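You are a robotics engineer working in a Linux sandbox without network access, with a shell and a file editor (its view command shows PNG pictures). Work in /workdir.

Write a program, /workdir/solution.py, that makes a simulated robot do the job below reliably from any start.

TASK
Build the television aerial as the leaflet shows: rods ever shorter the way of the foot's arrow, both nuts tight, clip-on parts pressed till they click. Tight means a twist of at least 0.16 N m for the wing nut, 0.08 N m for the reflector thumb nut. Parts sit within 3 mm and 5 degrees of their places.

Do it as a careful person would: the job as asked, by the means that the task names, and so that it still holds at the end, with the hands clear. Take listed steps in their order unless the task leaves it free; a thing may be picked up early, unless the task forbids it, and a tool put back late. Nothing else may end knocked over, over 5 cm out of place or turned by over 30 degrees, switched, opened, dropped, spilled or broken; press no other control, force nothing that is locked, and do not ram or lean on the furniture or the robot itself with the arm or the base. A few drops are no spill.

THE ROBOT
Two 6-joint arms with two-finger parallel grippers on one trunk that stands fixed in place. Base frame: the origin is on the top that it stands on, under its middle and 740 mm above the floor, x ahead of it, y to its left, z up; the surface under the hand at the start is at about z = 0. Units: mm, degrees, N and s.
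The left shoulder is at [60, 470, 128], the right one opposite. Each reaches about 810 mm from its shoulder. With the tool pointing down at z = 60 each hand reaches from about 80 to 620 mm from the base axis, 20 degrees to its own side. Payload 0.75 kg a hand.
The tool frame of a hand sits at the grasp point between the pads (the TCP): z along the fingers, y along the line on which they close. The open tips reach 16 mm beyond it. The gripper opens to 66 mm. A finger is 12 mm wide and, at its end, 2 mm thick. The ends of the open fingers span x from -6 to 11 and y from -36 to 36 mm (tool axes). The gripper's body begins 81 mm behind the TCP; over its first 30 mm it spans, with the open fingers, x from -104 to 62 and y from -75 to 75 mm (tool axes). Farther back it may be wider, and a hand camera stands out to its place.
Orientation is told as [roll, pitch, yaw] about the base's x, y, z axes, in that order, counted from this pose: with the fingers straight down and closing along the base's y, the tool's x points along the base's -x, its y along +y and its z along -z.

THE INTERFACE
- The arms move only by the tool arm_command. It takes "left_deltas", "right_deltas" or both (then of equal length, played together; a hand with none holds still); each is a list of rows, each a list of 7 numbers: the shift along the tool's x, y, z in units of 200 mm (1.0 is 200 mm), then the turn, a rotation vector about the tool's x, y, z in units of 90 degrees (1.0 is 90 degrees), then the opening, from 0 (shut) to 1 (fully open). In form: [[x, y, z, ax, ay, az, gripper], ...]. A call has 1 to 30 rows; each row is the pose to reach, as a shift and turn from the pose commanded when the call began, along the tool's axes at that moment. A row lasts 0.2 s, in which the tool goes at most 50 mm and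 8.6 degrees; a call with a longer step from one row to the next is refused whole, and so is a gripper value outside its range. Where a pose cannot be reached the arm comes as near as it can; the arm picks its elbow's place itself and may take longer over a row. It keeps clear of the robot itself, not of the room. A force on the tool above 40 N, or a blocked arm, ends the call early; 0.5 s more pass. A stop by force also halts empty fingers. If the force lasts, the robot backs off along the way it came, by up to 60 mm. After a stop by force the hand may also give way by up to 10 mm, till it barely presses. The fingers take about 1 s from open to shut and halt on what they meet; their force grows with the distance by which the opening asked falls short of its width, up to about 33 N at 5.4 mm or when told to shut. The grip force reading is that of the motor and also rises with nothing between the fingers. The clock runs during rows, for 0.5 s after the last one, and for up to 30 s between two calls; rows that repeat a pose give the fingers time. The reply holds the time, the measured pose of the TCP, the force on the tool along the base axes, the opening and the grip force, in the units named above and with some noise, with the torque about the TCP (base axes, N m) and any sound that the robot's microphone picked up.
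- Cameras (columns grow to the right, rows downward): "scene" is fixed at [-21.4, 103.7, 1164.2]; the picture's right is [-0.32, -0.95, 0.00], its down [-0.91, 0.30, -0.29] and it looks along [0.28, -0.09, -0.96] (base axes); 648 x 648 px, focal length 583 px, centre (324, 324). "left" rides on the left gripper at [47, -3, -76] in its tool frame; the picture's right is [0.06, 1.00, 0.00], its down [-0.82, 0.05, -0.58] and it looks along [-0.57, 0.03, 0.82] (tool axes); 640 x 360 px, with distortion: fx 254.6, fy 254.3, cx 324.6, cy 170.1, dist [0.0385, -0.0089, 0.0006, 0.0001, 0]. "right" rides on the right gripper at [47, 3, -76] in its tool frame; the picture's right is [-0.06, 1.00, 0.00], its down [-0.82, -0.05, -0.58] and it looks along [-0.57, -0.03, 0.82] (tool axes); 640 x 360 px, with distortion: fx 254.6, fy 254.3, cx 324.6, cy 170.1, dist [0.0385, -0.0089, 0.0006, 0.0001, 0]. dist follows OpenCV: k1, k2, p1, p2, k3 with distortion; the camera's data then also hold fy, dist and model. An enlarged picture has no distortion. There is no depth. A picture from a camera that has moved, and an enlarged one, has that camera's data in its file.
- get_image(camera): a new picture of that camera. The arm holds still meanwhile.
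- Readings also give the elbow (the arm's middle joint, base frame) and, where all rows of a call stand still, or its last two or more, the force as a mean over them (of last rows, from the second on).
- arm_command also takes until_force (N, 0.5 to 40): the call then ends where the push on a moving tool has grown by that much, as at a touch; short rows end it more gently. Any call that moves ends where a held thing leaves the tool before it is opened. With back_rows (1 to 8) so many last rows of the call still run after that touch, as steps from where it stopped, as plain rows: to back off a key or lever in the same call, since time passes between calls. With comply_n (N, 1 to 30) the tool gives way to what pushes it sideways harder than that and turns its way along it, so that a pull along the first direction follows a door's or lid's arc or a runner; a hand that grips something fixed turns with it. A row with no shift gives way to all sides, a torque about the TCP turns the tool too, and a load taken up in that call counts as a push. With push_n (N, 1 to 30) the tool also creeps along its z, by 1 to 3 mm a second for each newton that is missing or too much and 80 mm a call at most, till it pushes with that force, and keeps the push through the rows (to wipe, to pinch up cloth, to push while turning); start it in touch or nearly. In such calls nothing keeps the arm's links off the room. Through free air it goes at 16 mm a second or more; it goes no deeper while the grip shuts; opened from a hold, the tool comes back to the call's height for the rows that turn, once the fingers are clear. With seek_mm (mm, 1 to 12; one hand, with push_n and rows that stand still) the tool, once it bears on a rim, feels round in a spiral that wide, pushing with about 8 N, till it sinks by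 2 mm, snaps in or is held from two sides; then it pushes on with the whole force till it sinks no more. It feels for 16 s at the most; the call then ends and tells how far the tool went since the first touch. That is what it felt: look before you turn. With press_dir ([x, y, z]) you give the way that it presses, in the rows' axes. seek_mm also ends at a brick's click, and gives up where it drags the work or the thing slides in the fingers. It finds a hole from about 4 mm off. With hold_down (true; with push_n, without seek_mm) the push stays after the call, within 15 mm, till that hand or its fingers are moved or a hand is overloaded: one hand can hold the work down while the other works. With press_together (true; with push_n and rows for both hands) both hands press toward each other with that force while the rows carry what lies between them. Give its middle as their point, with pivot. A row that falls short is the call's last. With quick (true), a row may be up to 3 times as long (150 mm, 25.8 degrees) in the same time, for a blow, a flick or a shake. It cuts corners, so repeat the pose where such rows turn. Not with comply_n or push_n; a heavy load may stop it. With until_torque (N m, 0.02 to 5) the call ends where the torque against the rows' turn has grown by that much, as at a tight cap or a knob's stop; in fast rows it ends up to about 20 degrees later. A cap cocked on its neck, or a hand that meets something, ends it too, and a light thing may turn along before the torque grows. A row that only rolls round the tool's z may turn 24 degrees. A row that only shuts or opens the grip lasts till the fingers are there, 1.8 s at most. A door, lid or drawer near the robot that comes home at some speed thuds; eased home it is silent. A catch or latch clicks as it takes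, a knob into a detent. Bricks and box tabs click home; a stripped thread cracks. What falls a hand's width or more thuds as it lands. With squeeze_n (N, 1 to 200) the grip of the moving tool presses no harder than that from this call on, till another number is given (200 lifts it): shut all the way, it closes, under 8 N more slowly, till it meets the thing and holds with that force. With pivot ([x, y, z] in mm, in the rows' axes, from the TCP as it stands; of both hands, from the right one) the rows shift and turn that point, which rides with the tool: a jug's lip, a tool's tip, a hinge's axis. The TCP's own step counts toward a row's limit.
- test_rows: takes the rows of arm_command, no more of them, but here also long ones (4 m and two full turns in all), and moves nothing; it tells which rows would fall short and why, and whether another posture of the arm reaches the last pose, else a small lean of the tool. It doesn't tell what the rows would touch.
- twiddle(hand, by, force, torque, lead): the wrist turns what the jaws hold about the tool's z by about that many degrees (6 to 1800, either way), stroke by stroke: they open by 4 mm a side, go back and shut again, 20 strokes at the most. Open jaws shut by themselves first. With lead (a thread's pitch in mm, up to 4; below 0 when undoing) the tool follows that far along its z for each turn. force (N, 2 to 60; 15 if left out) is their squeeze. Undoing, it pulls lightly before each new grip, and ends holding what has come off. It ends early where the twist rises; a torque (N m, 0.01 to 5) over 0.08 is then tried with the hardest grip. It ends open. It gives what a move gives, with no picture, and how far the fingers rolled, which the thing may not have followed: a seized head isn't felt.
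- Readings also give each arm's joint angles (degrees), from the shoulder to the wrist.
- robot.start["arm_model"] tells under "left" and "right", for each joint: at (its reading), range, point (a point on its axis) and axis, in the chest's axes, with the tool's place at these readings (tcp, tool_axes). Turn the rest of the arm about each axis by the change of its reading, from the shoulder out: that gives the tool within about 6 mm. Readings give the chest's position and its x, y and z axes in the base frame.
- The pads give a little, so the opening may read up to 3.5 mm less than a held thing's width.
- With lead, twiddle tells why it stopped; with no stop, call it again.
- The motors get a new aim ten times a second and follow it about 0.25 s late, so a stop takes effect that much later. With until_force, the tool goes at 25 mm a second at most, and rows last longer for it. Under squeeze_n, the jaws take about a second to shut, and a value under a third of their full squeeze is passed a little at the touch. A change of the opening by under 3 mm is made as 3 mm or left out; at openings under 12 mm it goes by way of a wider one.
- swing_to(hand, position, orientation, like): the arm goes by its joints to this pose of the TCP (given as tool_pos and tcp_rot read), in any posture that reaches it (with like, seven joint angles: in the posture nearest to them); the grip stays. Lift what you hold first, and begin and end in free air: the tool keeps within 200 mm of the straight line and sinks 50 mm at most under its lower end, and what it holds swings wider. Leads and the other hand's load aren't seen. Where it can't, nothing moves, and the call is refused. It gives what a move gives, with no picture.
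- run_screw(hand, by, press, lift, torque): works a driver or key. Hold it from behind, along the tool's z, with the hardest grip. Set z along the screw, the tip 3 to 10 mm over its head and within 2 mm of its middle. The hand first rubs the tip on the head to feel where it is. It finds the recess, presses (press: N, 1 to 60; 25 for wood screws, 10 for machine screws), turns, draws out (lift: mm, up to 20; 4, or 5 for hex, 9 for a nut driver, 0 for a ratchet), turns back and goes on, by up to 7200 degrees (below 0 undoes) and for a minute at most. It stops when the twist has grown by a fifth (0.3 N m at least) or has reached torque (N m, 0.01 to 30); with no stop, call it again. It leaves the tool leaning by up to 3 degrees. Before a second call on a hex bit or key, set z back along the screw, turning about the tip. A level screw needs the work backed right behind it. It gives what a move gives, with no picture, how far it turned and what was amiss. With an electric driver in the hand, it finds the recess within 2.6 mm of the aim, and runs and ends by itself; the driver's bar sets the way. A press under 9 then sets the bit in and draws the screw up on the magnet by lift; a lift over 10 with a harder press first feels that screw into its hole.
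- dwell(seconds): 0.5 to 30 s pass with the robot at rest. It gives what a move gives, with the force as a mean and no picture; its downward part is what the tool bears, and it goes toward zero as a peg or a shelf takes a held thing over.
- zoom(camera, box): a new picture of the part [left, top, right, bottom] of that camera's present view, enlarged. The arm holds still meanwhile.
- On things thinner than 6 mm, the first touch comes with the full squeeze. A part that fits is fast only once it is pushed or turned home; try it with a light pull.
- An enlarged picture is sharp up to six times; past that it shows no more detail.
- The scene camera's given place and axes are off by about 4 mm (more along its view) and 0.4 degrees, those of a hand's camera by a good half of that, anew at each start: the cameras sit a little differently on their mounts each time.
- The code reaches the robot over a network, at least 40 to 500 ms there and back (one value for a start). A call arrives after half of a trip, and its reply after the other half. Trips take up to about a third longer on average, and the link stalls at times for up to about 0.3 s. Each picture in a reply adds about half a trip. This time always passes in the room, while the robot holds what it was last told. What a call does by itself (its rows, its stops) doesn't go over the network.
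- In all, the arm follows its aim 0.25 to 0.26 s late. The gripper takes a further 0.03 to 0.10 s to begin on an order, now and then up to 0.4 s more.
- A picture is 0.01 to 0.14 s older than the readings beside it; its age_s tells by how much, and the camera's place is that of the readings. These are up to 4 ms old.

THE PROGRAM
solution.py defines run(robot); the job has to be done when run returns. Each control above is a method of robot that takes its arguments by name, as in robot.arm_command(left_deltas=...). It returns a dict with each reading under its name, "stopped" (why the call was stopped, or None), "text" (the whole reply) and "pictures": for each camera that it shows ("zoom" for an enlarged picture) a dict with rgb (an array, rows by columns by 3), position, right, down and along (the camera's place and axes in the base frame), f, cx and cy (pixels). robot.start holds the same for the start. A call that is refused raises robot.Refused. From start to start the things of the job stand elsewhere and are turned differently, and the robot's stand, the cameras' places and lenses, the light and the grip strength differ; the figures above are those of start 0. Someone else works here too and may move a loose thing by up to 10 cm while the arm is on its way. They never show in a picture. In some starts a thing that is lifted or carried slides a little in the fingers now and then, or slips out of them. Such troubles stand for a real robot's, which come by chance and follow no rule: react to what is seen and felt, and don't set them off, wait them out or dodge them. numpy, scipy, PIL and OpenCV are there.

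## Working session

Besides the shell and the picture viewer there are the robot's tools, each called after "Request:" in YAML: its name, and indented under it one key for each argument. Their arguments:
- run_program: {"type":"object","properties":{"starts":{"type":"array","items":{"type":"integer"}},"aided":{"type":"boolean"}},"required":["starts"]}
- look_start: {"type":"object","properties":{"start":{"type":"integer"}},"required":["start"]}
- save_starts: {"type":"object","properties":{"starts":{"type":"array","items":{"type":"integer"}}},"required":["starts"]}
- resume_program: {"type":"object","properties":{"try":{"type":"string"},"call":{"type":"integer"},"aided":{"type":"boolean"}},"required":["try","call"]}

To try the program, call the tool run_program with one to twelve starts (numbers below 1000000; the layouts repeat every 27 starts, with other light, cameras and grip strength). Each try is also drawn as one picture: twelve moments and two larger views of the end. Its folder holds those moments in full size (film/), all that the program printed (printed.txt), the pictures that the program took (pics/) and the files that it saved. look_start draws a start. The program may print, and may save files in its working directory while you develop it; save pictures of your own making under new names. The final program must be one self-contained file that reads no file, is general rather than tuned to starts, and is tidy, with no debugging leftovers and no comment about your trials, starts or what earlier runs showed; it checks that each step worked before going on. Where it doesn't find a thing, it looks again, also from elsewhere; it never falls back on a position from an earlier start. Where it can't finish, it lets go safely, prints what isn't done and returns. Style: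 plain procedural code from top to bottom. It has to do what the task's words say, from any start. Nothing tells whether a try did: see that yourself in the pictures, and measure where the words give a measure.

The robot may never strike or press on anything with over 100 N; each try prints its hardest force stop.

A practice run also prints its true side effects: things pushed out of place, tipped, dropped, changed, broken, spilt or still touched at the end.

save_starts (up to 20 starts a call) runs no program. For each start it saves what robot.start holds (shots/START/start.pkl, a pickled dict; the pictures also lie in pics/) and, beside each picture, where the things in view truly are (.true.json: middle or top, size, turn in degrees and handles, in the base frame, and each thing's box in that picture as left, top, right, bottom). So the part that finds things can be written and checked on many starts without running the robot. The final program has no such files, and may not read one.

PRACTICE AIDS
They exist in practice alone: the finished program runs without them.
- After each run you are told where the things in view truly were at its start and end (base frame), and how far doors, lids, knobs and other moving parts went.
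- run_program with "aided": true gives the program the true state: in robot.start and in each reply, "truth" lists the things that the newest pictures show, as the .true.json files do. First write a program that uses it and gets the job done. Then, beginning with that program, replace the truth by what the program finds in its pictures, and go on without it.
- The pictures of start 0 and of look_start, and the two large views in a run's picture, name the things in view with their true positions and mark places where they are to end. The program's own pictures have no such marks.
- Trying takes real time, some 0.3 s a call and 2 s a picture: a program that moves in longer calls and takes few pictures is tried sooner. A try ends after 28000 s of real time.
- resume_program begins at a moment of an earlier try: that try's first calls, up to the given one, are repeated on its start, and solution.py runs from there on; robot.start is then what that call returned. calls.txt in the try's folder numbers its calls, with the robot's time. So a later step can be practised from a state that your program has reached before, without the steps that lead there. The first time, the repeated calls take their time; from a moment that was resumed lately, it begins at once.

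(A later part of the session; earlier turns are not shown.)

```bash
cd /workdir && cat src/00_kin* src/10_solids* src/20_parts*
```

```text
"""Builds the television aerial as its leaflet shows.

The parts are known by their shapes, whose edges are fitted to the cameras' pictures. A survey of the bench finds
them and calibrates both arms. Each part is then looked at from close by, taken (by way of the bench, if it has to
be turned over or handed across), lowered into its place while the other hand's camera watches, and pressed till it
clicks or turned till it is tight. Each step is checked by sight, sound or twist, and done again if it has not worked.
"""
import itertools

import cv2
import numpy as np
from scipy.optimize import least_squares
from scipy.spatial import cKDTree
from scipy.spatial.transform import Rotation

# ---------------------------------------------------------------- poses (4 x 4, mm)

EX, EY, EZ = np.eye(3)


def unit(v):
    v = np.asarray(v, float)
    return v / max(np.linalg.norm(v), 1e-12)


def rot(axis, degrees):
    return cv2.Rodrigues(unit(axis) * np.radians(degrees))[0]


def rotvec(R):
    return Rotation.from_matrix(R[:3, :3]).as_rotvec()


def pose(p=(0, 0, 0), R=None):
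    T = np.eye(4)
    T[:3, 3] = p
    if R is not None:
        T[:3, :3] = R
    return T


def inv(T):
    return pose(-T[:3, :3].T @ T[:3, 3], T[:3, :3].T)


def apply(T, points):
    return np.asarray(points, float) @ T[:3, :3].T + T[:3, 3]


def shifted(T, v):
    return pose(v) @ T


def frame(p, y, z):
    """The pose at p with this z axis and a y axis as near to y as can be."""
    z = unit(z)
    x = unit(np.cross(y, z))
    return pose(p, np.column_stack([x, np.cross(z, x), z]))


def gap(A, B):
    """Distance (mm) and angle (degrees) between two poses."""
    cosine = (np.trace(A[:3, :3].T @ B[:3, :3]) - 1) / 2
    return np.linalg.norm(A[:3, 3] - B[:3, 3]), np.degrees(np.arccos(np.clip(cosine, -1, 1)))


def between(A, B, t):
    turn = cv2.Rodrigues(t * rotvec(A[:3, :3].T @ B[:3, :3]))[0]
    return pose(A[:3, 3] + t * (B[:3, 3] - A[:3, 3]), A[:3, :3] @ turn)


# ---------------------------------------------------------------- arm kinematics

HANDS = ("left", "right")
OTHER = {"left": "right", "right": "left"}
SIDE = {"left": -1, "right": 1}
SHOULDER = {"left": np.array([60.0, 470.0, 127.8]), "right": np.array([60.0, -470.0, 127.8])}
UPPER_ARM, FOREARM, WRIST_TO_TCP = np.array([60.0, 0.0, 300.0]), 300.0, 199.8
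JOINT_RANGE = np.array([[-120, 130], [-70, 68], [22, 165], [-110, 110], [8, 123], [-171, 171]], float)
FINGERS_DOWN = np.diag([-1.0, 1.0, -1.0])


def joint_turn(axis, degrees):
    """Turns about the y (1) or z (2) axis, for any array of angles."""
    i, j = (axis + 1) % 3, (axis + 2) % 3
    T = np.zeros(np.shape(degrees) + (4, 4))
    T[..., 3, 3] = T[..., axis, axis] = 1
    T[..., i, i] = T[..., j, j] = np.cos(np.radians(degrees))
    T[..., j, i] = np.sin(np.radians(degrees))
    T[..., i, j] = -T[..., j, i]
    return T


def links(hand, q):
    """The frames after each of the six joints, and last the tool's (q may hold many postures)."""
    s, q = SIDE[hand], np.asarray(q, float)
    steps = ((SHOULDER[hand], 2, s), (0, 1, 1), (UPPER_ARM, 1, 1), (EZ * FOREARM, 2, s), (0, 1, 1), (0, 2, s))
    T, out = np.eye(4), []
    for joint, (offset, axis, sign) in enumerate(steps):
        T = T @ pose(offset) @ joint_turn(axis, sign * q[..., joint])
        out.append(T)
    return out + [T @ pose(EZ * WRIST_TO_TCP)]


def posture(hand, T):
    """The elbow-up joint angles that put the tool at T (one pose or many)."""
    w = T[..., :3, 3] - WRIST_TO_TCP * T[..., :3, 2] - SHOULDER[hand]
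    upper, reach = np.linalg.norm(UPPER_ARM), np.linalg.norm(w, axis=-1)
    crank = np.degrees(np.arctan2(UPPER_ARM[0], UPPER_ARM[2]))
    bend = np.degrees(np.arccos(np.clip((reach ** 2 - upper ** 2 - FOREARM ** 2) / (2 * upper * FOREARM), -1, 1)))
    rise = np.degrees(np.arccos(np.clip((reach ** 2 + upper ** 2 - FOREARM ** 2) / (2 * upper * reach), -1, 1)))
    q1 = np.degrees(np.arctan2(w[..., 1], w[..., 0]))
    q2 = np.degrees(np.arctan2(np.hypot(w[..., 0], w[..., 1]), w[..., 2])) - rise - crank
    q3 = bend + crank
    W = joint_turn(1, -q2 - q3) @ joint_turn(2, -q1) @ T
    q4 = np.degrees(np.arctan2(W[..., 1, 2], W[..., 0, 2]))
    q5 = np.degrees(np.arccos(np.clip(W[..., 2, 2], -1, 1)))
    q6 = np.degrees(np.arctan2(W[..., 2, 1], -W[..., 2, 0]))
    return np.stack([SIDE[hand] * q1, q2, q3, SIDE[hand] * q4, q5, SIDE[hand] * q6], -1)


def joint_room(q):
    """How many degrees the posture keeps from the ends of the working range."""
    return np.minimum(q - JOINT_RANGE[:, 0], JOINT_RANGE[:, 1] - q).min(-1)


def tool_pose(position, angles):
    return pose(position, Rotation.from_euler("xyz", angles, degrees=True).as_matrix() @ FINGERS_DOWN)


def tool_angles(T):
    return Rotation.from_matrix(T[:3, :3] @ FINGERS_DOWN).as_euler("xyz", degrees=True)


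# ---------------------------------------------------------------- shapes: unions of convex solids

def loft(a, b, colour, smooth=False, caps=True):
    """The convex solid between two polygons with matching corners."""
    a, b = np.array(a, float), np.array(b, float)
    centre, n = np.vstack([a, b]).mean(0), len(a)
    a2, b2 = np.roll(a, -1, 0), np.roll(b, -1, 0)
    normals = np.vstack([np.cross(b2 - a, b - a2), np.cross(a, a2).sum(0), np.cross(b, b2).sum(0)])
    on = np.vstack([(a + b + a2 + b2) / 4, a.mean(0), b.mean(0)])
    normals *= np.sign(np.sum(normals * (on - centre), 1))[:, None] / np.linalg.norm(normals, axis=1)[:, None]
    edges = [(a[i], b[i], normals[i], normals[(i - 1) % n], smooth) for i in range(n)]
    if caps:
        edges += [(a[i], a2[i], normals[i], normals[n], False) for i in range(n)]
        edges += [(b[i], b2[i], normals[i], normals[n + 1], False) for i in range(n)]
    return {"planes": np.column_stack([normals, np.sum(normals * on, 1)]), "edges": edges,
            "corners": np.vstack([a, b]), "colour": colour, "size": np.linalg.norm(np.vstack([a, b]) - centre, axis=1).max()}


def prism(outline, axis, low, high, colour):
    """An outline in the other two axes, drawn out along axis 0, 1 or 2."""
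    return loft(np.insert(np.array(outline, float), axis, low, 1),
                np.insert(np.array(outline, float), axis, high, 1), colour)


def span(size):
    return (-size / 2, size / 2) if np.isscalar(size) else size


def block(x, y, z, colour):
    """A box; each extent is a centred size or a (low, high) pair."""
    (x0, x1), (y0, y1) = span(x), span(y)
    return prism([(x0, y0), (x1, y0), (x1, y1), (x0, y1)], 2, *span(z), colour)


def circle(centre, axis, diameter, sides):
    u = unit(np.cross(axis, EY if abs(unit(axis)[1]) < 0.9 else EX))
    angles = np.arange(sides)[:, None] * 2 * np.pi / sides
    return np.array(centre) + diameter / 2 * (np.cos(angles) * u + np.sin(angles) * np.cross(unit(axis), u))


def tube(p, q, diameter, colour, end=None, sides=16, caps=True):
    axis = np.subtract(q, p)
    return loft(circle(p, axis, diameter, sides), circle(q, axis, end or diameter, sides), colour, sides > 6, caps)


def post(x, z0, z1, diameter, colour, end=None, sides=20):
    return tube((x, 0, z0), (x, 0, z1), diameter, colour, end, sides)


def mark(outline, normal):
    """A closed line drawn on a face."""
    outline, normal = np.array(outline, float), np.array(normal, float)
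    return {"edges": [(p, q, normal, normal, False) for p, q in zip(outline, np.roll(outline, -1, 0))]}


def hole(x, z, diameter, facing=1):
    return mark(circle((x, 0, z), EZ, diameter, 16), EZ * facing)


def mirrored(make):
    return [piece for s in (1, -1) for piece in make(s)]


def depth_outside(shape, points):
    """For each point, about how far it lies outside each solid (below zero: inside)."""
    planes = shape["planes"]
    return np.maximum.reduceat(points @ planes[:, :3].T - planes[:, 3], shape["first"], axis=1)


def make_shape(pieces, step=0.7):
    """Joins solids and marks and samples their edges; seams in a flush face are no edges."""
    solids = [s for s in pieces if "planes" in s]
    edges = [(*e, s.get("colour")) for s in pieces for e in s["edges"]]
    shape = {"solids": solids, "planes": np.vstack([s["planes"] for s in solids]),
             "first": np.cumsum([0] + [len(s["planes"]) for s in solids[:-1]]),
             "corners": np.vstack([s["corners"] for s in solids])}
    p, q, na, nb, smooth, colour = (np.array(column) for column in zip(*edges))
    counts = np.maximum(1, np.round(np.linalg.norm(q - p, axis=1) / step).astype(int))
    index = np.repeat(np.arange(len(edges)), counts)
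    share = np.concatenate([(np.arange(n) + 0.5) / n for n in counts])
    points = p[index] + share[:, None] * (q - p)[index]

    def covered(offsets):
        chunks = np.array_split(points + offsets[index], 1 + len(points) // 2000)
        return np.concatenate([depth_outside(shape, c).min(1) < 0 for c in chunks])

    past_a, past_b = covered(0.1 * na - 0.05 * nb), covered(0.1 * nb - 0.05 * na)
    real = np.where(covered(0.1 * (na + nb)), past_a != past_b, ~past_a & ~past_b)
    index, share, points = index[real], share[real], points[real]
    along = (q - p) / np.linalg.norm(q - p, axis=1)[:, None]
    shape.update(points=points, along=along[index], na=na[index], nb=nb[index], smooth=smooth[index],
                 colour=colour[index], edge=index, share=share, ends=(p, q),
                 haze=np.where(smooth & (counts * step > 20), 0.3, 0.08)[index])
    shape["probes"] = points[np.unique(np.round(points / 3.0), axis=0, return_index=True)[1]]
    shape["low"], shape["high"] = shape["corners"].min(0), shape["corners"].max(0)
    shape["centre"] = (shape["low"] + shape["high"]) / 2
    shape["radius"] = np.linalg.norm(shape["corners"] - shape["centre"], axis=1).max()
    return shape


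# ---------------------------------------------------------------- the kit (mm; x: the way of the arrow, z: up)

RODS = {"red": (200, -55), "orange": (188, 44), "yellow": (176, 84),
        "green": (164, 124), "blue": (152, 164), "white": (140, 202)}   # length, place on the boom
STUD_AT, DIPOLE_AT = -170, -120


def channel(x, width, leg, web, colour):
    """An upturned U that straddles the boom; z = 0 is where it lies on the boom."""
    inner, outer, chamfer = 7.75, width / 2, 1.7
    side = [(inner, 0), (outer, 0), (outer, -leg), (inner + chamfer, -leg), (inner, chamfer - leg)]
    return [block(x, width, (0, web), colour)] + mirrored(lambda s: [prism([(s * y, z) for y, z in side], 0, *span(x), colour)])


def walls(x, y, wall, z, colour):
    return mirrored(lambda s: [block(sorted((s * x / 2, s * (x / 2 - wall))), y, z, colour),
                               block(x - 2 * wall, sorted((s * y / 2, s * (y / 2 - wall))), z, colour)])


def bore(low, high, diameter):
    return [hole(0, high, diameter), hole(0, low, diameter, -1)]


def rod_pieces(colour):
    half = RODS[colour][0] / 2
    return channel(14, 21.9, 12, 12.8, colour) + [tube((0, -half, 8.7), (0, half, 8.7), 5.4, "metal", sides=12)]


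def foot_pieces():
    top, arrow = 11.7, [(50, -4), (80, -4), (80, -11), (100, 0), (80, 11), (80, 4), (50, 4)]
    socket = mirrored(lambda s: [block(sorted((s * 11.45, s * 15.3)), 26.2, (top, 40), "black"),
                                 block(26.2, sorted((s * 11.45, s * 15.3)), (top, 40), "black")])
    return [block(240, 110, (0, top), "dark"), mark([(x, y, top) for x, y in arrow], EZ)] + socket


def mast_pieces():
    bolt = [post(0, 96, 119, 5, "metal", sides=12), post(0, 119, 121, 4, "metal", sides=12)]
    cheeks = mirrored(lambda s: [block(64, sorted((s * 7.75, s * 11)), (96, 102), "black")])
    return [block(20, 20, (0, 92), "metal"), block(64, 22, (92, 96), "black")] + bolt + cheeks


def boom_pieces():
    pegs = [post(x, 0, 2, 3.6, "metal", sides=10) for x in [DIPOLE_AT] + [x for _, x in RODS.values()]]
    return [block(420, 15, (-15, 0), "metal"), *bore(-15, 0, 5.5), post(STUD_AT, 0, 9.3, 4, "metal", sides=10)] + pegs


def clamp_pieces():
    return channel(30, 22, 8, 3, "metal") + bore(0, 3, 5.5)


def wing_nut_pieces():
    wing = [(6, 1.5), (17, 8.3), (18, 16), (11, 17), (5, 9)]
    wings = mirrored(lambda s: [prism([(s * x, z) for x, z in wing], 1, *span(3), "metal")])
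    return [post(0, 0, 9, 13.8, "metal"), *bore(0, 9, 5.6)] + wings


def reflector_pieces():
    bars = [tube((-34, -125, z), (-34, 125, z), 5.6, "metal", sides=12) for z in (14, 47, 80)]
    return channel((-40, 10), 22, 12, 3.7, "black") + [block((-40, -28), 14.6, (3.7, 88.5), "black"), hole(0, 3.7, 4.4)] + bars


def thumb_nut_pieces():
    return [post(0, 0, 4, 11, "brass"), post(0, 4, 14, 16.1, "brass"), *bore(0, 14, 4.5)]


def dipole_pieces():
    bend = [(11 * np.cos(a), 102 + 11 * np.sin(a)) for a in np.radians([0, 45, 90, 135, 180])]
    path = [(11, 22)] + bend + [(-11, 22)]
    loop = mirrored(lambda s: [tube((p[0], s * p[1], 11.5), (q[0], s * q[1], 11.5), 5.2, "metal", sides=10, caps=False)
                               for p, q in zip(path, path[1:])])
    box = [block(38, 44, (3.5, 7), "black")] + walls(38, 44, 3, (7, 24), "black")
    return channel(30, 22, 12, 3.5, "black") + box + loop


def balun_pieces():
    hexagon = [(6.5 * np.cos(a), 6.5 * np.sin(a)) for a in np.radians(np.arange(6) * 60)]
    socket = [prism(hexagon, 2, 1.8, 11.5, "mixed"), post(0, 11.5, 26.6, 9.4, "brass"), post(0, 26.6, 31, 9.4, "brass", end=4.2)]
    coils = mirrored(lambda s: [block(11.7, sorted((s * 10, s * 15.8)), (1.8, 5.5), "mixed")])
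    return [block(31.2, 37.1, (0, 1.8), "board")] + socket + coils


def lid_pieces():
    return [block(43.1, 49.1, (0, 2.4), "grey"), *bore(0, 2.4, 10.3)] + walls(43.1, 49.1, 2, (-7.4, 0), "grey")


def cap_pieces():
    return [post(0, 0, 14.9, 16, "red"), post(0, 14.9, 17, 16, "red", end=11.6), hole(0, 0, 10, -1)]


def board_pieces():
    """The board that the kit comes on, with its holder for the mast and its rests for the rods, dipole and reflector."""
    x, y = -255, -111.5
    holder = mirrored(lambda s: [block(sorted((x + s * 11, x + s * 16.6)), (y - 9, y + 9), (8, 18), "wood"),
                                 block((x - 9, x + 9), sorted((y + s * 11, y + s * 16.6)), (8, 18), "wood")])
    rests = [block(along, (at - 7, at + 7), (8, 20), "wood")
             for along, at in (((240, 445), 45), ((-338, -302), 20), ((-423, -367), 20))]
    return [block(899.4, 339.4, (0, 8), "mat")] + holder + rests


def tray_pieces():
    return [block(170, 340, (0, 8), "mat")]


def leaflet_pieces():
    """The card on its stand; it faces -y."""
    return [prism([(0, 6), (153, 260), (153, 0), (0, 0)], 0, -210, 210, "white")]


PIECES = {"board": board_pieces, "tray": tray_pieces, "leaflet": leaflet_pieces, "foot": foot_pieces, "mast": mast_pieces,
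          "boom": boom_pieces, "clamp": clamp_pieces, "wing nut": wing_nut_pieces, "reflector": reflector_pieces,
          "thumb nut": thumb_nut_pieces, "dipole": dipole_pieces, "balun": balun_pieces, "lid": lid_pieces, "cap": cap_pieces}
SHAPES = {name: make_shape(pieces(), 2.0 if name in ("board", "tray", "leaflet") else 0.7) for name, pieces in PIECES.items()}
SHAPES.update({colour: make_shape(rod_pieces(colour)) for colour in RODS})

# The leaflet's steps in order. For each part: what it goes on, its place there, the turn after which it fits again,
# and how far over its place it first meets what it goes on.
STEPS = {"mast": ("foot", (0, 0, 14), 180, 26), "boom": ("mast", (0, 0, 111), 360, 25),
         "clamp": ("boom", (0, 0, 0), 180, 10), "wing nut": ("boom", (0, 0, 3), 30, 7),
         "reflector": ("boom", (STUD_AT, 0, 0), 360, 12), "thumb nut": ("boom", (STUD_AT, 0, 3.7), 30, 5.6),
         "dipole": ("boom", (DIPOLE_AT, 0, 0), 180, 12), "balun": ("dipole", (0, 0, 7), 180, 17),
         "lid": ("dipole", (0, 0, 25), 180, 13), "cap": ("dipole", (0, 0, 27), 30, 11),
         **{colour: ("boom", (x, 0, 0), 180, 12) for colour, (_, x) in RODS.items()}}
ROUND = ("thumb nut", "cap")
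SOFT = {"cap": 4}   # parts that give in a grip, and how hard they may be squeezed
```

```bash
cd /workdir && cat src/30_vision* src/40_space*
```

```text
# ---------------------------------------------------------------- seeing: fit the edges of known shapes to pictures
# A body is a dict with a pose "T" and a "shape"; a camera is a dict with a pose "T".

def camera_pose(picture):
    axes = np.column_stack([picture["right"], picture["down"], picture["along"]])
    return pose(picture["position"], Rotation.from_matrix(axes).as_matrix())


def make_view(picture, camera):
    image = cv2.GaussianBlur(np.asarray(picture["rgb"], np.float32), (0, 0), 0.8)
    slope = np.linalg.norm(image[::3, 2::3][:, :-1] - image[::3, :-2:3][:, :-1], axis=2) / 2
    grain = np.median(slope / (image[::3, 2::3][:, :-1].mean(2) + 30))
    return {"camera": camera, "f": picture["f"], "centre": np.array([picture["cx"], picture["cy"]]) - 0.5,
            "image": image, "size": np.array(image.shape[1::-1]), "faint": max(0.008, 2.0 * grain)}


def project(view, points):
    """Pixels of points that are given in the camera's frame."""
    return view["centre"] + view["f"] * points[..., :2] / np.maximum(points[..., 2:], 1e-3)


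def hidden(points, eye, body, grow):
    """Which of the points (room frame) the body hides from the eye."""
    back = inv(body["T"])
    points, eye, shape = apply(back, points), apply(back, eye), body["shape"]
    rays = points - eye
    share = np.clip((shape["centre"] - eye) @ rays.T / np.sum(rays * rays, 1), 0, 1)
    near = np.linalg.norm(eye + share[:, None] * rays - shape["centre"], axis=1) < shape["radius"] + grow + 1
    out = np.zeros(len(points), bool)
    if near.any():
        normals, offsets = shape["planes"][:, :3].astype(np.float32), (shape["planes"][:, 3] + grow).astype(np.float32)
        start = points[near].astype(np.float32) @ normals.T - offsets
        fall = start - (normals @ eye.astype(np.float32) - offsets)
        cross = start / np.where(np.abs(fall) < 1e-6, np.float32(1e-6), fall)
        enter = np.maximum.reduceat(np.where(fall >= 0, cross, np.float32(0)), shape["first"], axis=1)
        leave = np.minimum.reduceat(np.where(fall < 0, cross, np.float32(1)), shape["first"], axis=1)
        out[near] = np.any(np.minimum(leave, 1) > np.maximum(enter, 0), axis=1)
    return out


def blind(view):
    """The parts of the robot that hide things in the view; some of them ride with the camera."""
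    return [dict(body, T=view["camera"]["T"] @ body["T"]) if "rides" in body else body for body in view.get("blind", ())]


def outline(view, body, others=(), most=300, border=4):
    """The body's visible edge samples: their indices, pixels, normals in the picture and depths."""
    shape = body["shape"]
    M = inv(view["camera"]["T"]) @ body["T"]
    eye = inv(M)[:3, 3]
    rays = eye - shape["points"]
    fa, fb = np.einsum("ij,ij->i", rays, shape["na"]) > 0, np.einsum("ij,ij->i", rays, shape["nb"]) > 0
    index = np.flatnonzero(np.where(shape["smooth"], fa != fb, fa | fb))
    local = apply(M, shape["points"][index])
    pixels = project(view, local)
    tangents = project(view, local + 0.1 * shape["along"][index] @ M[:3, :3].T) - pixels
    length = np.linalg.norm(tangents, axis=1)
    keep = (local[:, 2] > 20) & np.all((pixels > border) & (pixels < view["size"] - 1 - border), 1)
    keep = np.flatnonzero(keep & (length * local[:, 2] > 0.025 * view["f"]))
    keep = keep[::1 + len(keep) // (2 * most)]
    points, eye = apply(body["T"], shape["points"][index[keep]]), view["camera"]["T"][:3, 3]
    free = ~hidden(points, eye, body, -0.06)
    for other in [*others, *blind(view)]:
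        if other is not body and free.any():
            free[free] = ~hidden(points[free], eye, other, other.get("halo", -0.3))
    keep = keep[free]
    keep = keep[np.unique(np.linspace(0, len(keep) - 1, min(most, len(keep))).astype(int))]
    normals = tangents[keep, ::-1] * [1, -1] / length[keep, None]
    return index[keep], pixels[keep], normals, local[keep, 2]


def edges_across(view, pixels, normals, reach):
    """The four strongest edges along each normal: their offsets and strengths (0 to 1)."""
    steps = np.arange(-reach - 2, reach + 3, dtype=np.float32)
    aside = np.array([-2.5, 0, 2.5])[None, :, None, None] * (normals[:, ::-1] * [1, -1])[:, None, None, :]
    grid = pixels[:, None, None, :] + aside + steps[None, None, :, None] * normals[:, None, None, :]
    profile = cv2.remap(view["image"], grid.reshape(-1, len(steps), 2).astype(np.float32), None, cv2.INTER_LINEAR,
                        borderMode=cv2.BORDER_REPLICATE).reshape(len(pixels), 3, len(steps), 3).mean(1)
    slope = np.linalg.norm(profile[:, 2:] - profile[:, :-2], axis=2) / 2
    before, here, after = slope[:, :-2], slope[:, 1:-1], slope[:, 2:]
    contrast = np.where((here >= before) & (here > after), here / (profile[:, 2:-2].mean(2) + 30), 0)
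    offsets = steps[2:-2] + (after - before) / np.maximum(2 * (2 * here - before - after), 1e-6)
    best = np.argsort(-contrast, axis=1)[:, :4]
    contrast = np.take_along_axis(contrast, best, 1)
    strength = contrast ** 2 / (contrast ** 2 + (2 * view["faint"]) ** 2)
    return np.take_along_axis(offsets, best, 1), strength * (0.5 + 0.5 * contrast / (contrast[:, :1] + 1e-6))


def edge_maps(view, shrink):
    """For eight directions, how near each pixel of the shrunk picture is to an edge with that normal."""
    if ("edges", shrink) not in view:
        image = cv2.resize(view["image"], None, fx=1 / shrink, fy=1 / shrink, interpolation=cv2.INTER_AREA)
        level = 8 * (cv2.blur(image, (3, 3)).mean(2) + 30)
        gx, gy = cv2.Sobel(image, cv2.CV_32F, 1, 0), cv2.Sobel(image, cv2.CV_32F, 0, 1)
        c, s = (gx * gx - gy * gy).sum(2) / level ** 2, 2 * (gx * gy).sum(2) / level ** 2
        power = np.hypot(c, s) + 1e-9
        strength = power / (power + (2.5 * view["faint"] * shrink ** 0.5) ** 2)
        strength *= power / cv2.dilate(power, np.ones((3, 3)))
        maps = []
        for angle in np.arange(8) * np.pi / 4:
            response = strength * np.maximum((c * float(np.cos(angle)) + s * float(np.sin(angle))) / power, 0) ** 2
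            near = np.maximum(response, 0.8 * cv2.dilate(response, np.ones((3, 3))))
            maps.append(np.maximum(near, 0.45 * cv2.dilate(response, np.ones((5, 5)))))
        view["edges", shrink] = np.array(maps, np.float32)
    return view["edges", shrink]


def slide_scores(maps, layers, pixels, reach, size):
    """The mean of the maps under the pixels, for every shift of up to reach pixels."""
    total = np.zeros((2 * reach + 1, 2 * reach + 1), np.float32)
    width, height = map(int, size)
    for layer, (u, v) in zip(layers.tolist(), np.round(pixels).astype(int).tolist()):
        u0, v0, u1, v1 = max(u - reach, 0), max(v - reach, 0), min(u + reach + 1, width), min(v + reach + 1, height)
        if u1 > u0 and v1 > v0:
            total[v0 - v + reach:v1 - v + reach, u0 - u + reach:u1 - u + reach] += maps[layer][v0:v1, u0:u1]
    return total / max(len(pixels), 1)


def directions(normals):
    return np.round(np.arctan2(normals[:, 1], normals[:, 0]) * 8 / np.pi).astype(int) % 8


def best_shift(view, pixels, normals, reach):
    """The shift of up to reach pixels that lays the samples on edges best."""
    shrink = 2 if reach < 40 else 3 if reach < 90 else 4
    small = int(reach / shrink) + 1
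    maps = edge_maps(view, shrink)
    scores = slide_scores(maps, directions(normals), (pixels + 0.5) / shrink - 0.5, small, maps.shape[:0:-1])
    steps = np.arange(-small, small + 1)
    scores -= 0.06 * np.hypot(*np.meshgrid(steps, steps)) / small
    v, u = np.unravel_index(np.argmax(scores), scores.shape)
    return np.array([steps[u], steps[v]]) * shrink


def cross_matrix(v):
    return np.array([[0, -v[2], v[1]], [v[2], 0, -v[0]], [-v[1], v[0], 0]])


def tie(a, b, mm, degrees, relative=None):
    """What is known beforehand: b stays at its pose relative to a (or to the room) within so much."""
    if relative is None:
        relative = b["T"].copy() if a is None else inv(a["T"]) @ b["T"]
    return a, b, relative, 1 / np.concatenate([np.broadcast_to(mm, 3), np.radians(np.broadcast_to(degrees, 3))])


def solve_poses(matches, ties, free, blur):
    """One Gauss-Newton step on the free poses; edges count by how near they are, on the scale blur."""
    slot = {id(node): slice(6 * i, 6 * i + 6) for i, node in enumerate(free)}
    H, g = 1e-9 * np.eye(6 * len(free)), np.zeros(6 * len(free))

    def add(terms, residual, weight):
        terms = [(slot[id(node)], J) for node, J in terms if id(node) in slot]
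        for rows, J in terms:
            g[rows] += J.T @ (weight * residual)
            for columns, K in terms:
                H[rows, columns] += J.T @ (weight[:, None] * K)

    for m in matches:
        view, body, normals = m["view"], m["body"], m["normals"]
        M = inv(view["camera"]["T"]) @ body["T"]
        local = apply(M, m["points"])
        scale = view["f"] / local[:, 2]
        miss = np.sum(project(view, local) * normals, 1)[:, None] - m["at"]
        sigma = np.hypot(0.6, body["shape"]["haze"][m["index"]] * scale)
        off = miss if m["guide"] is None else m["guide"][:, None] - m["at"]
        odds = m["strength"] * np.exp(-0.5 * (off / np.maximum(sigma, blur * m["reach"])[:, None]) ** 2)
        residual = np.sum(odds * miss, 1) / (odds.sum(1) + 1e-9)
        m.update(guide=None, weight=odds.sum(1) / (odds.sum(1) + 0.15))
        G = scale[:, None] * np.column_stack([normals, -np.sum(normals * local[:, :2], 1) / local[:, 2]])
        B = G @ M[:3, :3]
        weight = m["weight"] / (9 * np.maximum(sigma, 0.5 * blur * m["reach"]) ** 2)
        add([(body, np.hstack([B, np.cross(m["points"], B)])), (view["camera"], np.hstack([-G, np.cross(G, local)]))],
            residual, weight)
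    for a, b, relative, stiffness in ties:
        error = inv(relative if a is None else a["T"] @ relative) @ b["T"]
        back = inv(relative)
        R = back[:3, :3]
        lever = np.block([[R, cross_matrix(back[:3, 3]) @ R], [np.zeros((3, 3)), R]])
        add([(b, np.eye(6)), (a, -lever)], np.concatenate([error[:3, 3], rotvec(error)]), stiffness ** 2)
    step = -np.linalg.solve(H, g)
    for node in free:
        d = step[slot[id(node)]]
        node["T"] = node["T"] @ pose(d[:3], cv2.Rodrigues(d[3:])[0])
    return H


def outlines(views, bodies, others, most, search):
    """Each body's outline in each view, slid by up to search mm onto the edges there; a "group" slides as one."""
    for view in views:
        groups = {}
        for body in bodies:
            line = outline(view, body, others, most)
            if len(line[0]) >= 8:
                groups.setdefault(body.get("group", id(body)), []).append((body, *line))
        for group in groups.values():
            pixels, normals, depths = (np.concatenate([line[k] for line in group]) for k in (2, 3, 4))
            shift = best_shift(view, pixels, normals, search * view["f"] / np.median(depths)) if search else 0
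            for body, index, pixels, normals, depths in group:
                yield view, body, index, pixels + shift, normals, np.max(body["shape"]["haze"][index] * view["f"] / depths)


def support(matches):
    """Which share of the edges has been found, where the few across a long thing count as much as the many along it."""
    found, counts = np.zeros((2, len(matches), 6))
    for i, m in enumerate(matches):
        sector = np.round(np.arctan2(m["normals"][:, 1], m["normals"][:, 0]) * 6 / np.pi).astype(int) % 6
        found[i], counts[i] = np.bincount(sector, m["weight"] > 0.5, 6), np.bincount(sector, minlength=6)
    return np.sum(found / (counts + 12)) / (np.sum(counts / (counts + 12)) + 1e-6)


def fit(views, bodies, free, ties, others=(), search=0.0, rounds=(10, 5, 3), most=300):
    """Moves the free bodies and cameras till the bodies' edges lie on the pictures' edges.

    Notes in each body which share of its edges was "matched", out of how many "seen", and their "support"."""
    others = list(others) + [b for b in bodies if not any(b is o for o in others)]
    for turn, reach in enumerate(rounds):
        matches = []
        for view, body, index, pixels, normals, haze in outlines(views, bodies, others, most, search * (turn == 0)):
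            offsets, strength = edges_across(view, pixels, normals, max(reach, min(int(2 * haze) + 2, 10)))
            guide = np.sum(pixels * normals, 1)
            matches.append({"view": view, "body": body, "points": body["shape"]["points"][index], "index": index,
                            "normals": normals, "at": guide[:, None] + offsets, "strength": strength,
                            "guide": guide, "reach": reach})
        for blur in (0.5, 0.4, 0.3, 0.2):
            information = solve_poses(matches, ties, free, blur)
    for body in bodies:
        own = [m for m in matches if m["body"] is body]
        weights = np.concatenate([m["weight"] for m in own] + [[]])
        body.update(seen=len(weights), matched=np.sum(weights > 0.5) / max(len(weights), 1), support=support(own))
    return information, matches



# ---------------------------------------------------------------- the room, and what would touch what

WORLD = {}                             # name -> body, for all that stands on the bench
ARM = {hand: {} for hand in HANDS}     # what is known of each arm


def finger_pieces(s, sections):
    """One finger, with y = 0 at its pad, from its cross-sections (z, x from, x to, y from, y to)."""
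    rings = [[(x0, s * y0, z), (x1, s * y0, z), (x1, s * y1, z), (x0, s * y1, z)] for z, x0, x1, y0, y1 in sections]
    return [loft(a, b, "black") for a, b in zip(rings, rings[1:])]


FINGER_AS_SEEN = [(16, -1.4, 8.7, -0.4, 0.2), (-30, -14.9, 18.2, 2.7, 19.7), (-50, -29, 30, 5.5, 26), (-81, -25, 25, 7, 27)]
FINGER_HULL = [(16.3, -2, 9.3, -0.2, 1.2), (-50, -29.5, 30.5, 3, 27), (-81, -27, 27, 4, 28)]
FINGERS = {s: make_shape(finger_pieces(s, FINGER_HULL)) for s in (1, -1)}
FINGERS_SEEN = {s: make_shape(finger_pieces(s, FINGER_AS_SEEN)) for s in (1, -1)}
FINGERTIPS = {s: make_shape(finger_pieces(s, FINGER_AS_SEEN[:2])) for s in (1, -1)}
PALM = make_shape([block(46, 152, (-108, -70), "black"), block((20, 57), 26, (-88, -66), "black"),
                   block((-105, -20), 54, (-132, -90), "black"), post(0, -235, -105, 76, "black", sides=8)], 5.0)
TURNING_PALM = make_shape([post(0, -135, -66, 215, "black", sides=12), post(0, -235, -135, 76, "black", sides=8)], 8.0)
UPPER_LINK = make_shape([tube((0, 0, 60), (0, 0, 300), 84, "black", sides=8),
                         tube((-20, 0, 300), (100, 0, 300), 100, "black", sides=8)], 15.0)
LOWER_LINK = make_shape([tube((0, 0, 0), (0, 0, 215), 70, "black", sides=8)], 10.0)
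ARM_BASE = make_shape([post(0, 0, 14, 220, "black", sides=8), post(0, 14, 80, 144, "black", sides=8),
                       post(0, 80, 165, 130, "black", sides=8), block((-195, -60), 105, (0, 78), "black")], 5.0)
TRUNK = make_shape([post(0, 0, 55, 115, "black", sides=8), tube((0, 0, 30), (-150, 0, 760), 70, "black", sides=8)], 10.0)
WALLS = make_shape([block((-900, -835), (-700, 500), (0, 900), "white"), block(1800, (440, 500), (0, 900), "white")], 100.0)


def body_at(T, shape, **more):
    return {"T": T, "shape": shape, **more}


def robot_stands():
    stands = {hand: small_pose(ARM[hand]["model"][9:15]) for hand in HANDS}
    bases = [body_at(T @ pose(SHOULDER[hand] * [1, 1, 0]), ARM_BASE) for hand, T in stands.items()]
    return [body_at(stands["left"], TRUNK)] + bases


def fixtures():
    """What stands in the way besides the things on the bench."""
    return robot_stands() + ([body_at(WORLD["board"]["T"], WALLS)] if "board" in WORLD else [])


def finger_bodies(T, width, shapes=FINGERS):
    return [body_at(T @ pose(EY * s * width / 2), shape) for s, shape in shapes.items()]


def link_bodies(hand, q):
    model = ARM[hand]["model"]
    stand, frames = small_pose(model[9:15]), links(hand, q + joint_errors(model, q))
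    return [body_at(stand @ frames[1], UPPER_LINK), body_at(stand @ frames[2], LOWER_LINK)]


def arm_bodies(hand):
    """The arm as it stands now, without what it holds."""
    arm = ARM[hand]
    return finger_bodies(arm["T"], arm["width"]) + [body_at(arm["T"], PALM)] + link_bodies(hand, arm["q"])


def standing(*but):
    """The things on the bench that no hand holds, but for the named ones."""
    held = [arm["held"] for arm in ARM.values()]
    return [body for name, body in WORLD.items() if name not in but and name not in held]


def middle(body):
    return apply(body["T"], body["shape"]["centre"])


def lowest(body):
    return (body["shape"]["corners"] @ body["T"][2, :3]).min() + body["T"][2, 3]


def clearance(movers, obstacles, enough):
    """The least gap between the two lists of bodies (below zero: overlap), told up to enough."""
    least = enough
    if not obstacles:
        return least
    centres = np.array([middle(b) for b in obstacles])
    radii = np.array([b["shape"]["radius"] for b in obstacles])
    for mover in movers:
        apart = np.linalg.norm(centres - middle(mover), axis=1) - radii - mover["shape"]["radius"]
        for i in np.flatnonzero(apart < enough):
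            for a, b in ((mover, obstacles[i]), (obstacles[i], mover)):
                shape, reach = b["shape"], max(least, 0)
                points = apply(inv(b["T"]) @ a["T"], a["shape"]["probes"])
                points = points[np.all((points > shape["low"] - reach) & (points < shape["high"] + reach), 1)]
                if len(points):
                    least = min(least, depth_outside(shape, points).min())
    return least


def keeps_clear(hand, q, T, width, obstacles, margin, bulk):
    """Whether the fingers at T keep the margin from all things, and the rest of the arm in the posture q the bulk's."""
    fingers, palm, (upper, lower) = finger_bodies(T, width), body_at(T, PALM), link_bodies(hand, q)
    return (min(map(lowest, fingers)) > min(margin, 0.8) and lowest(palm) > bulk
            and clearance(fingers, obstacles, margin) >= margin and clearance([palm], obstacles, bulk) >= bulk
            and clearance([upper, lower], [b for b in obstacles if b["shape"] is not ARM_BASE], bulk) >= bulk
            and (q[4] < 60 or clearance([palm], [lower], 5) >= 5) and (q[2] < 130 or clearance([palm], [upper], 5) >= 5))


def hand_fits(hand, T, width, obstacles, margin, bulk=None):
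    """Whether the hand reaches T and keeps clear there."""
    q = joints_for(hand, T)
    return joint_room(q) > 0 and keeps_clear(hand, q, T, width, obstacles, margin, margin + 6 if bulk is None else bulk)
```

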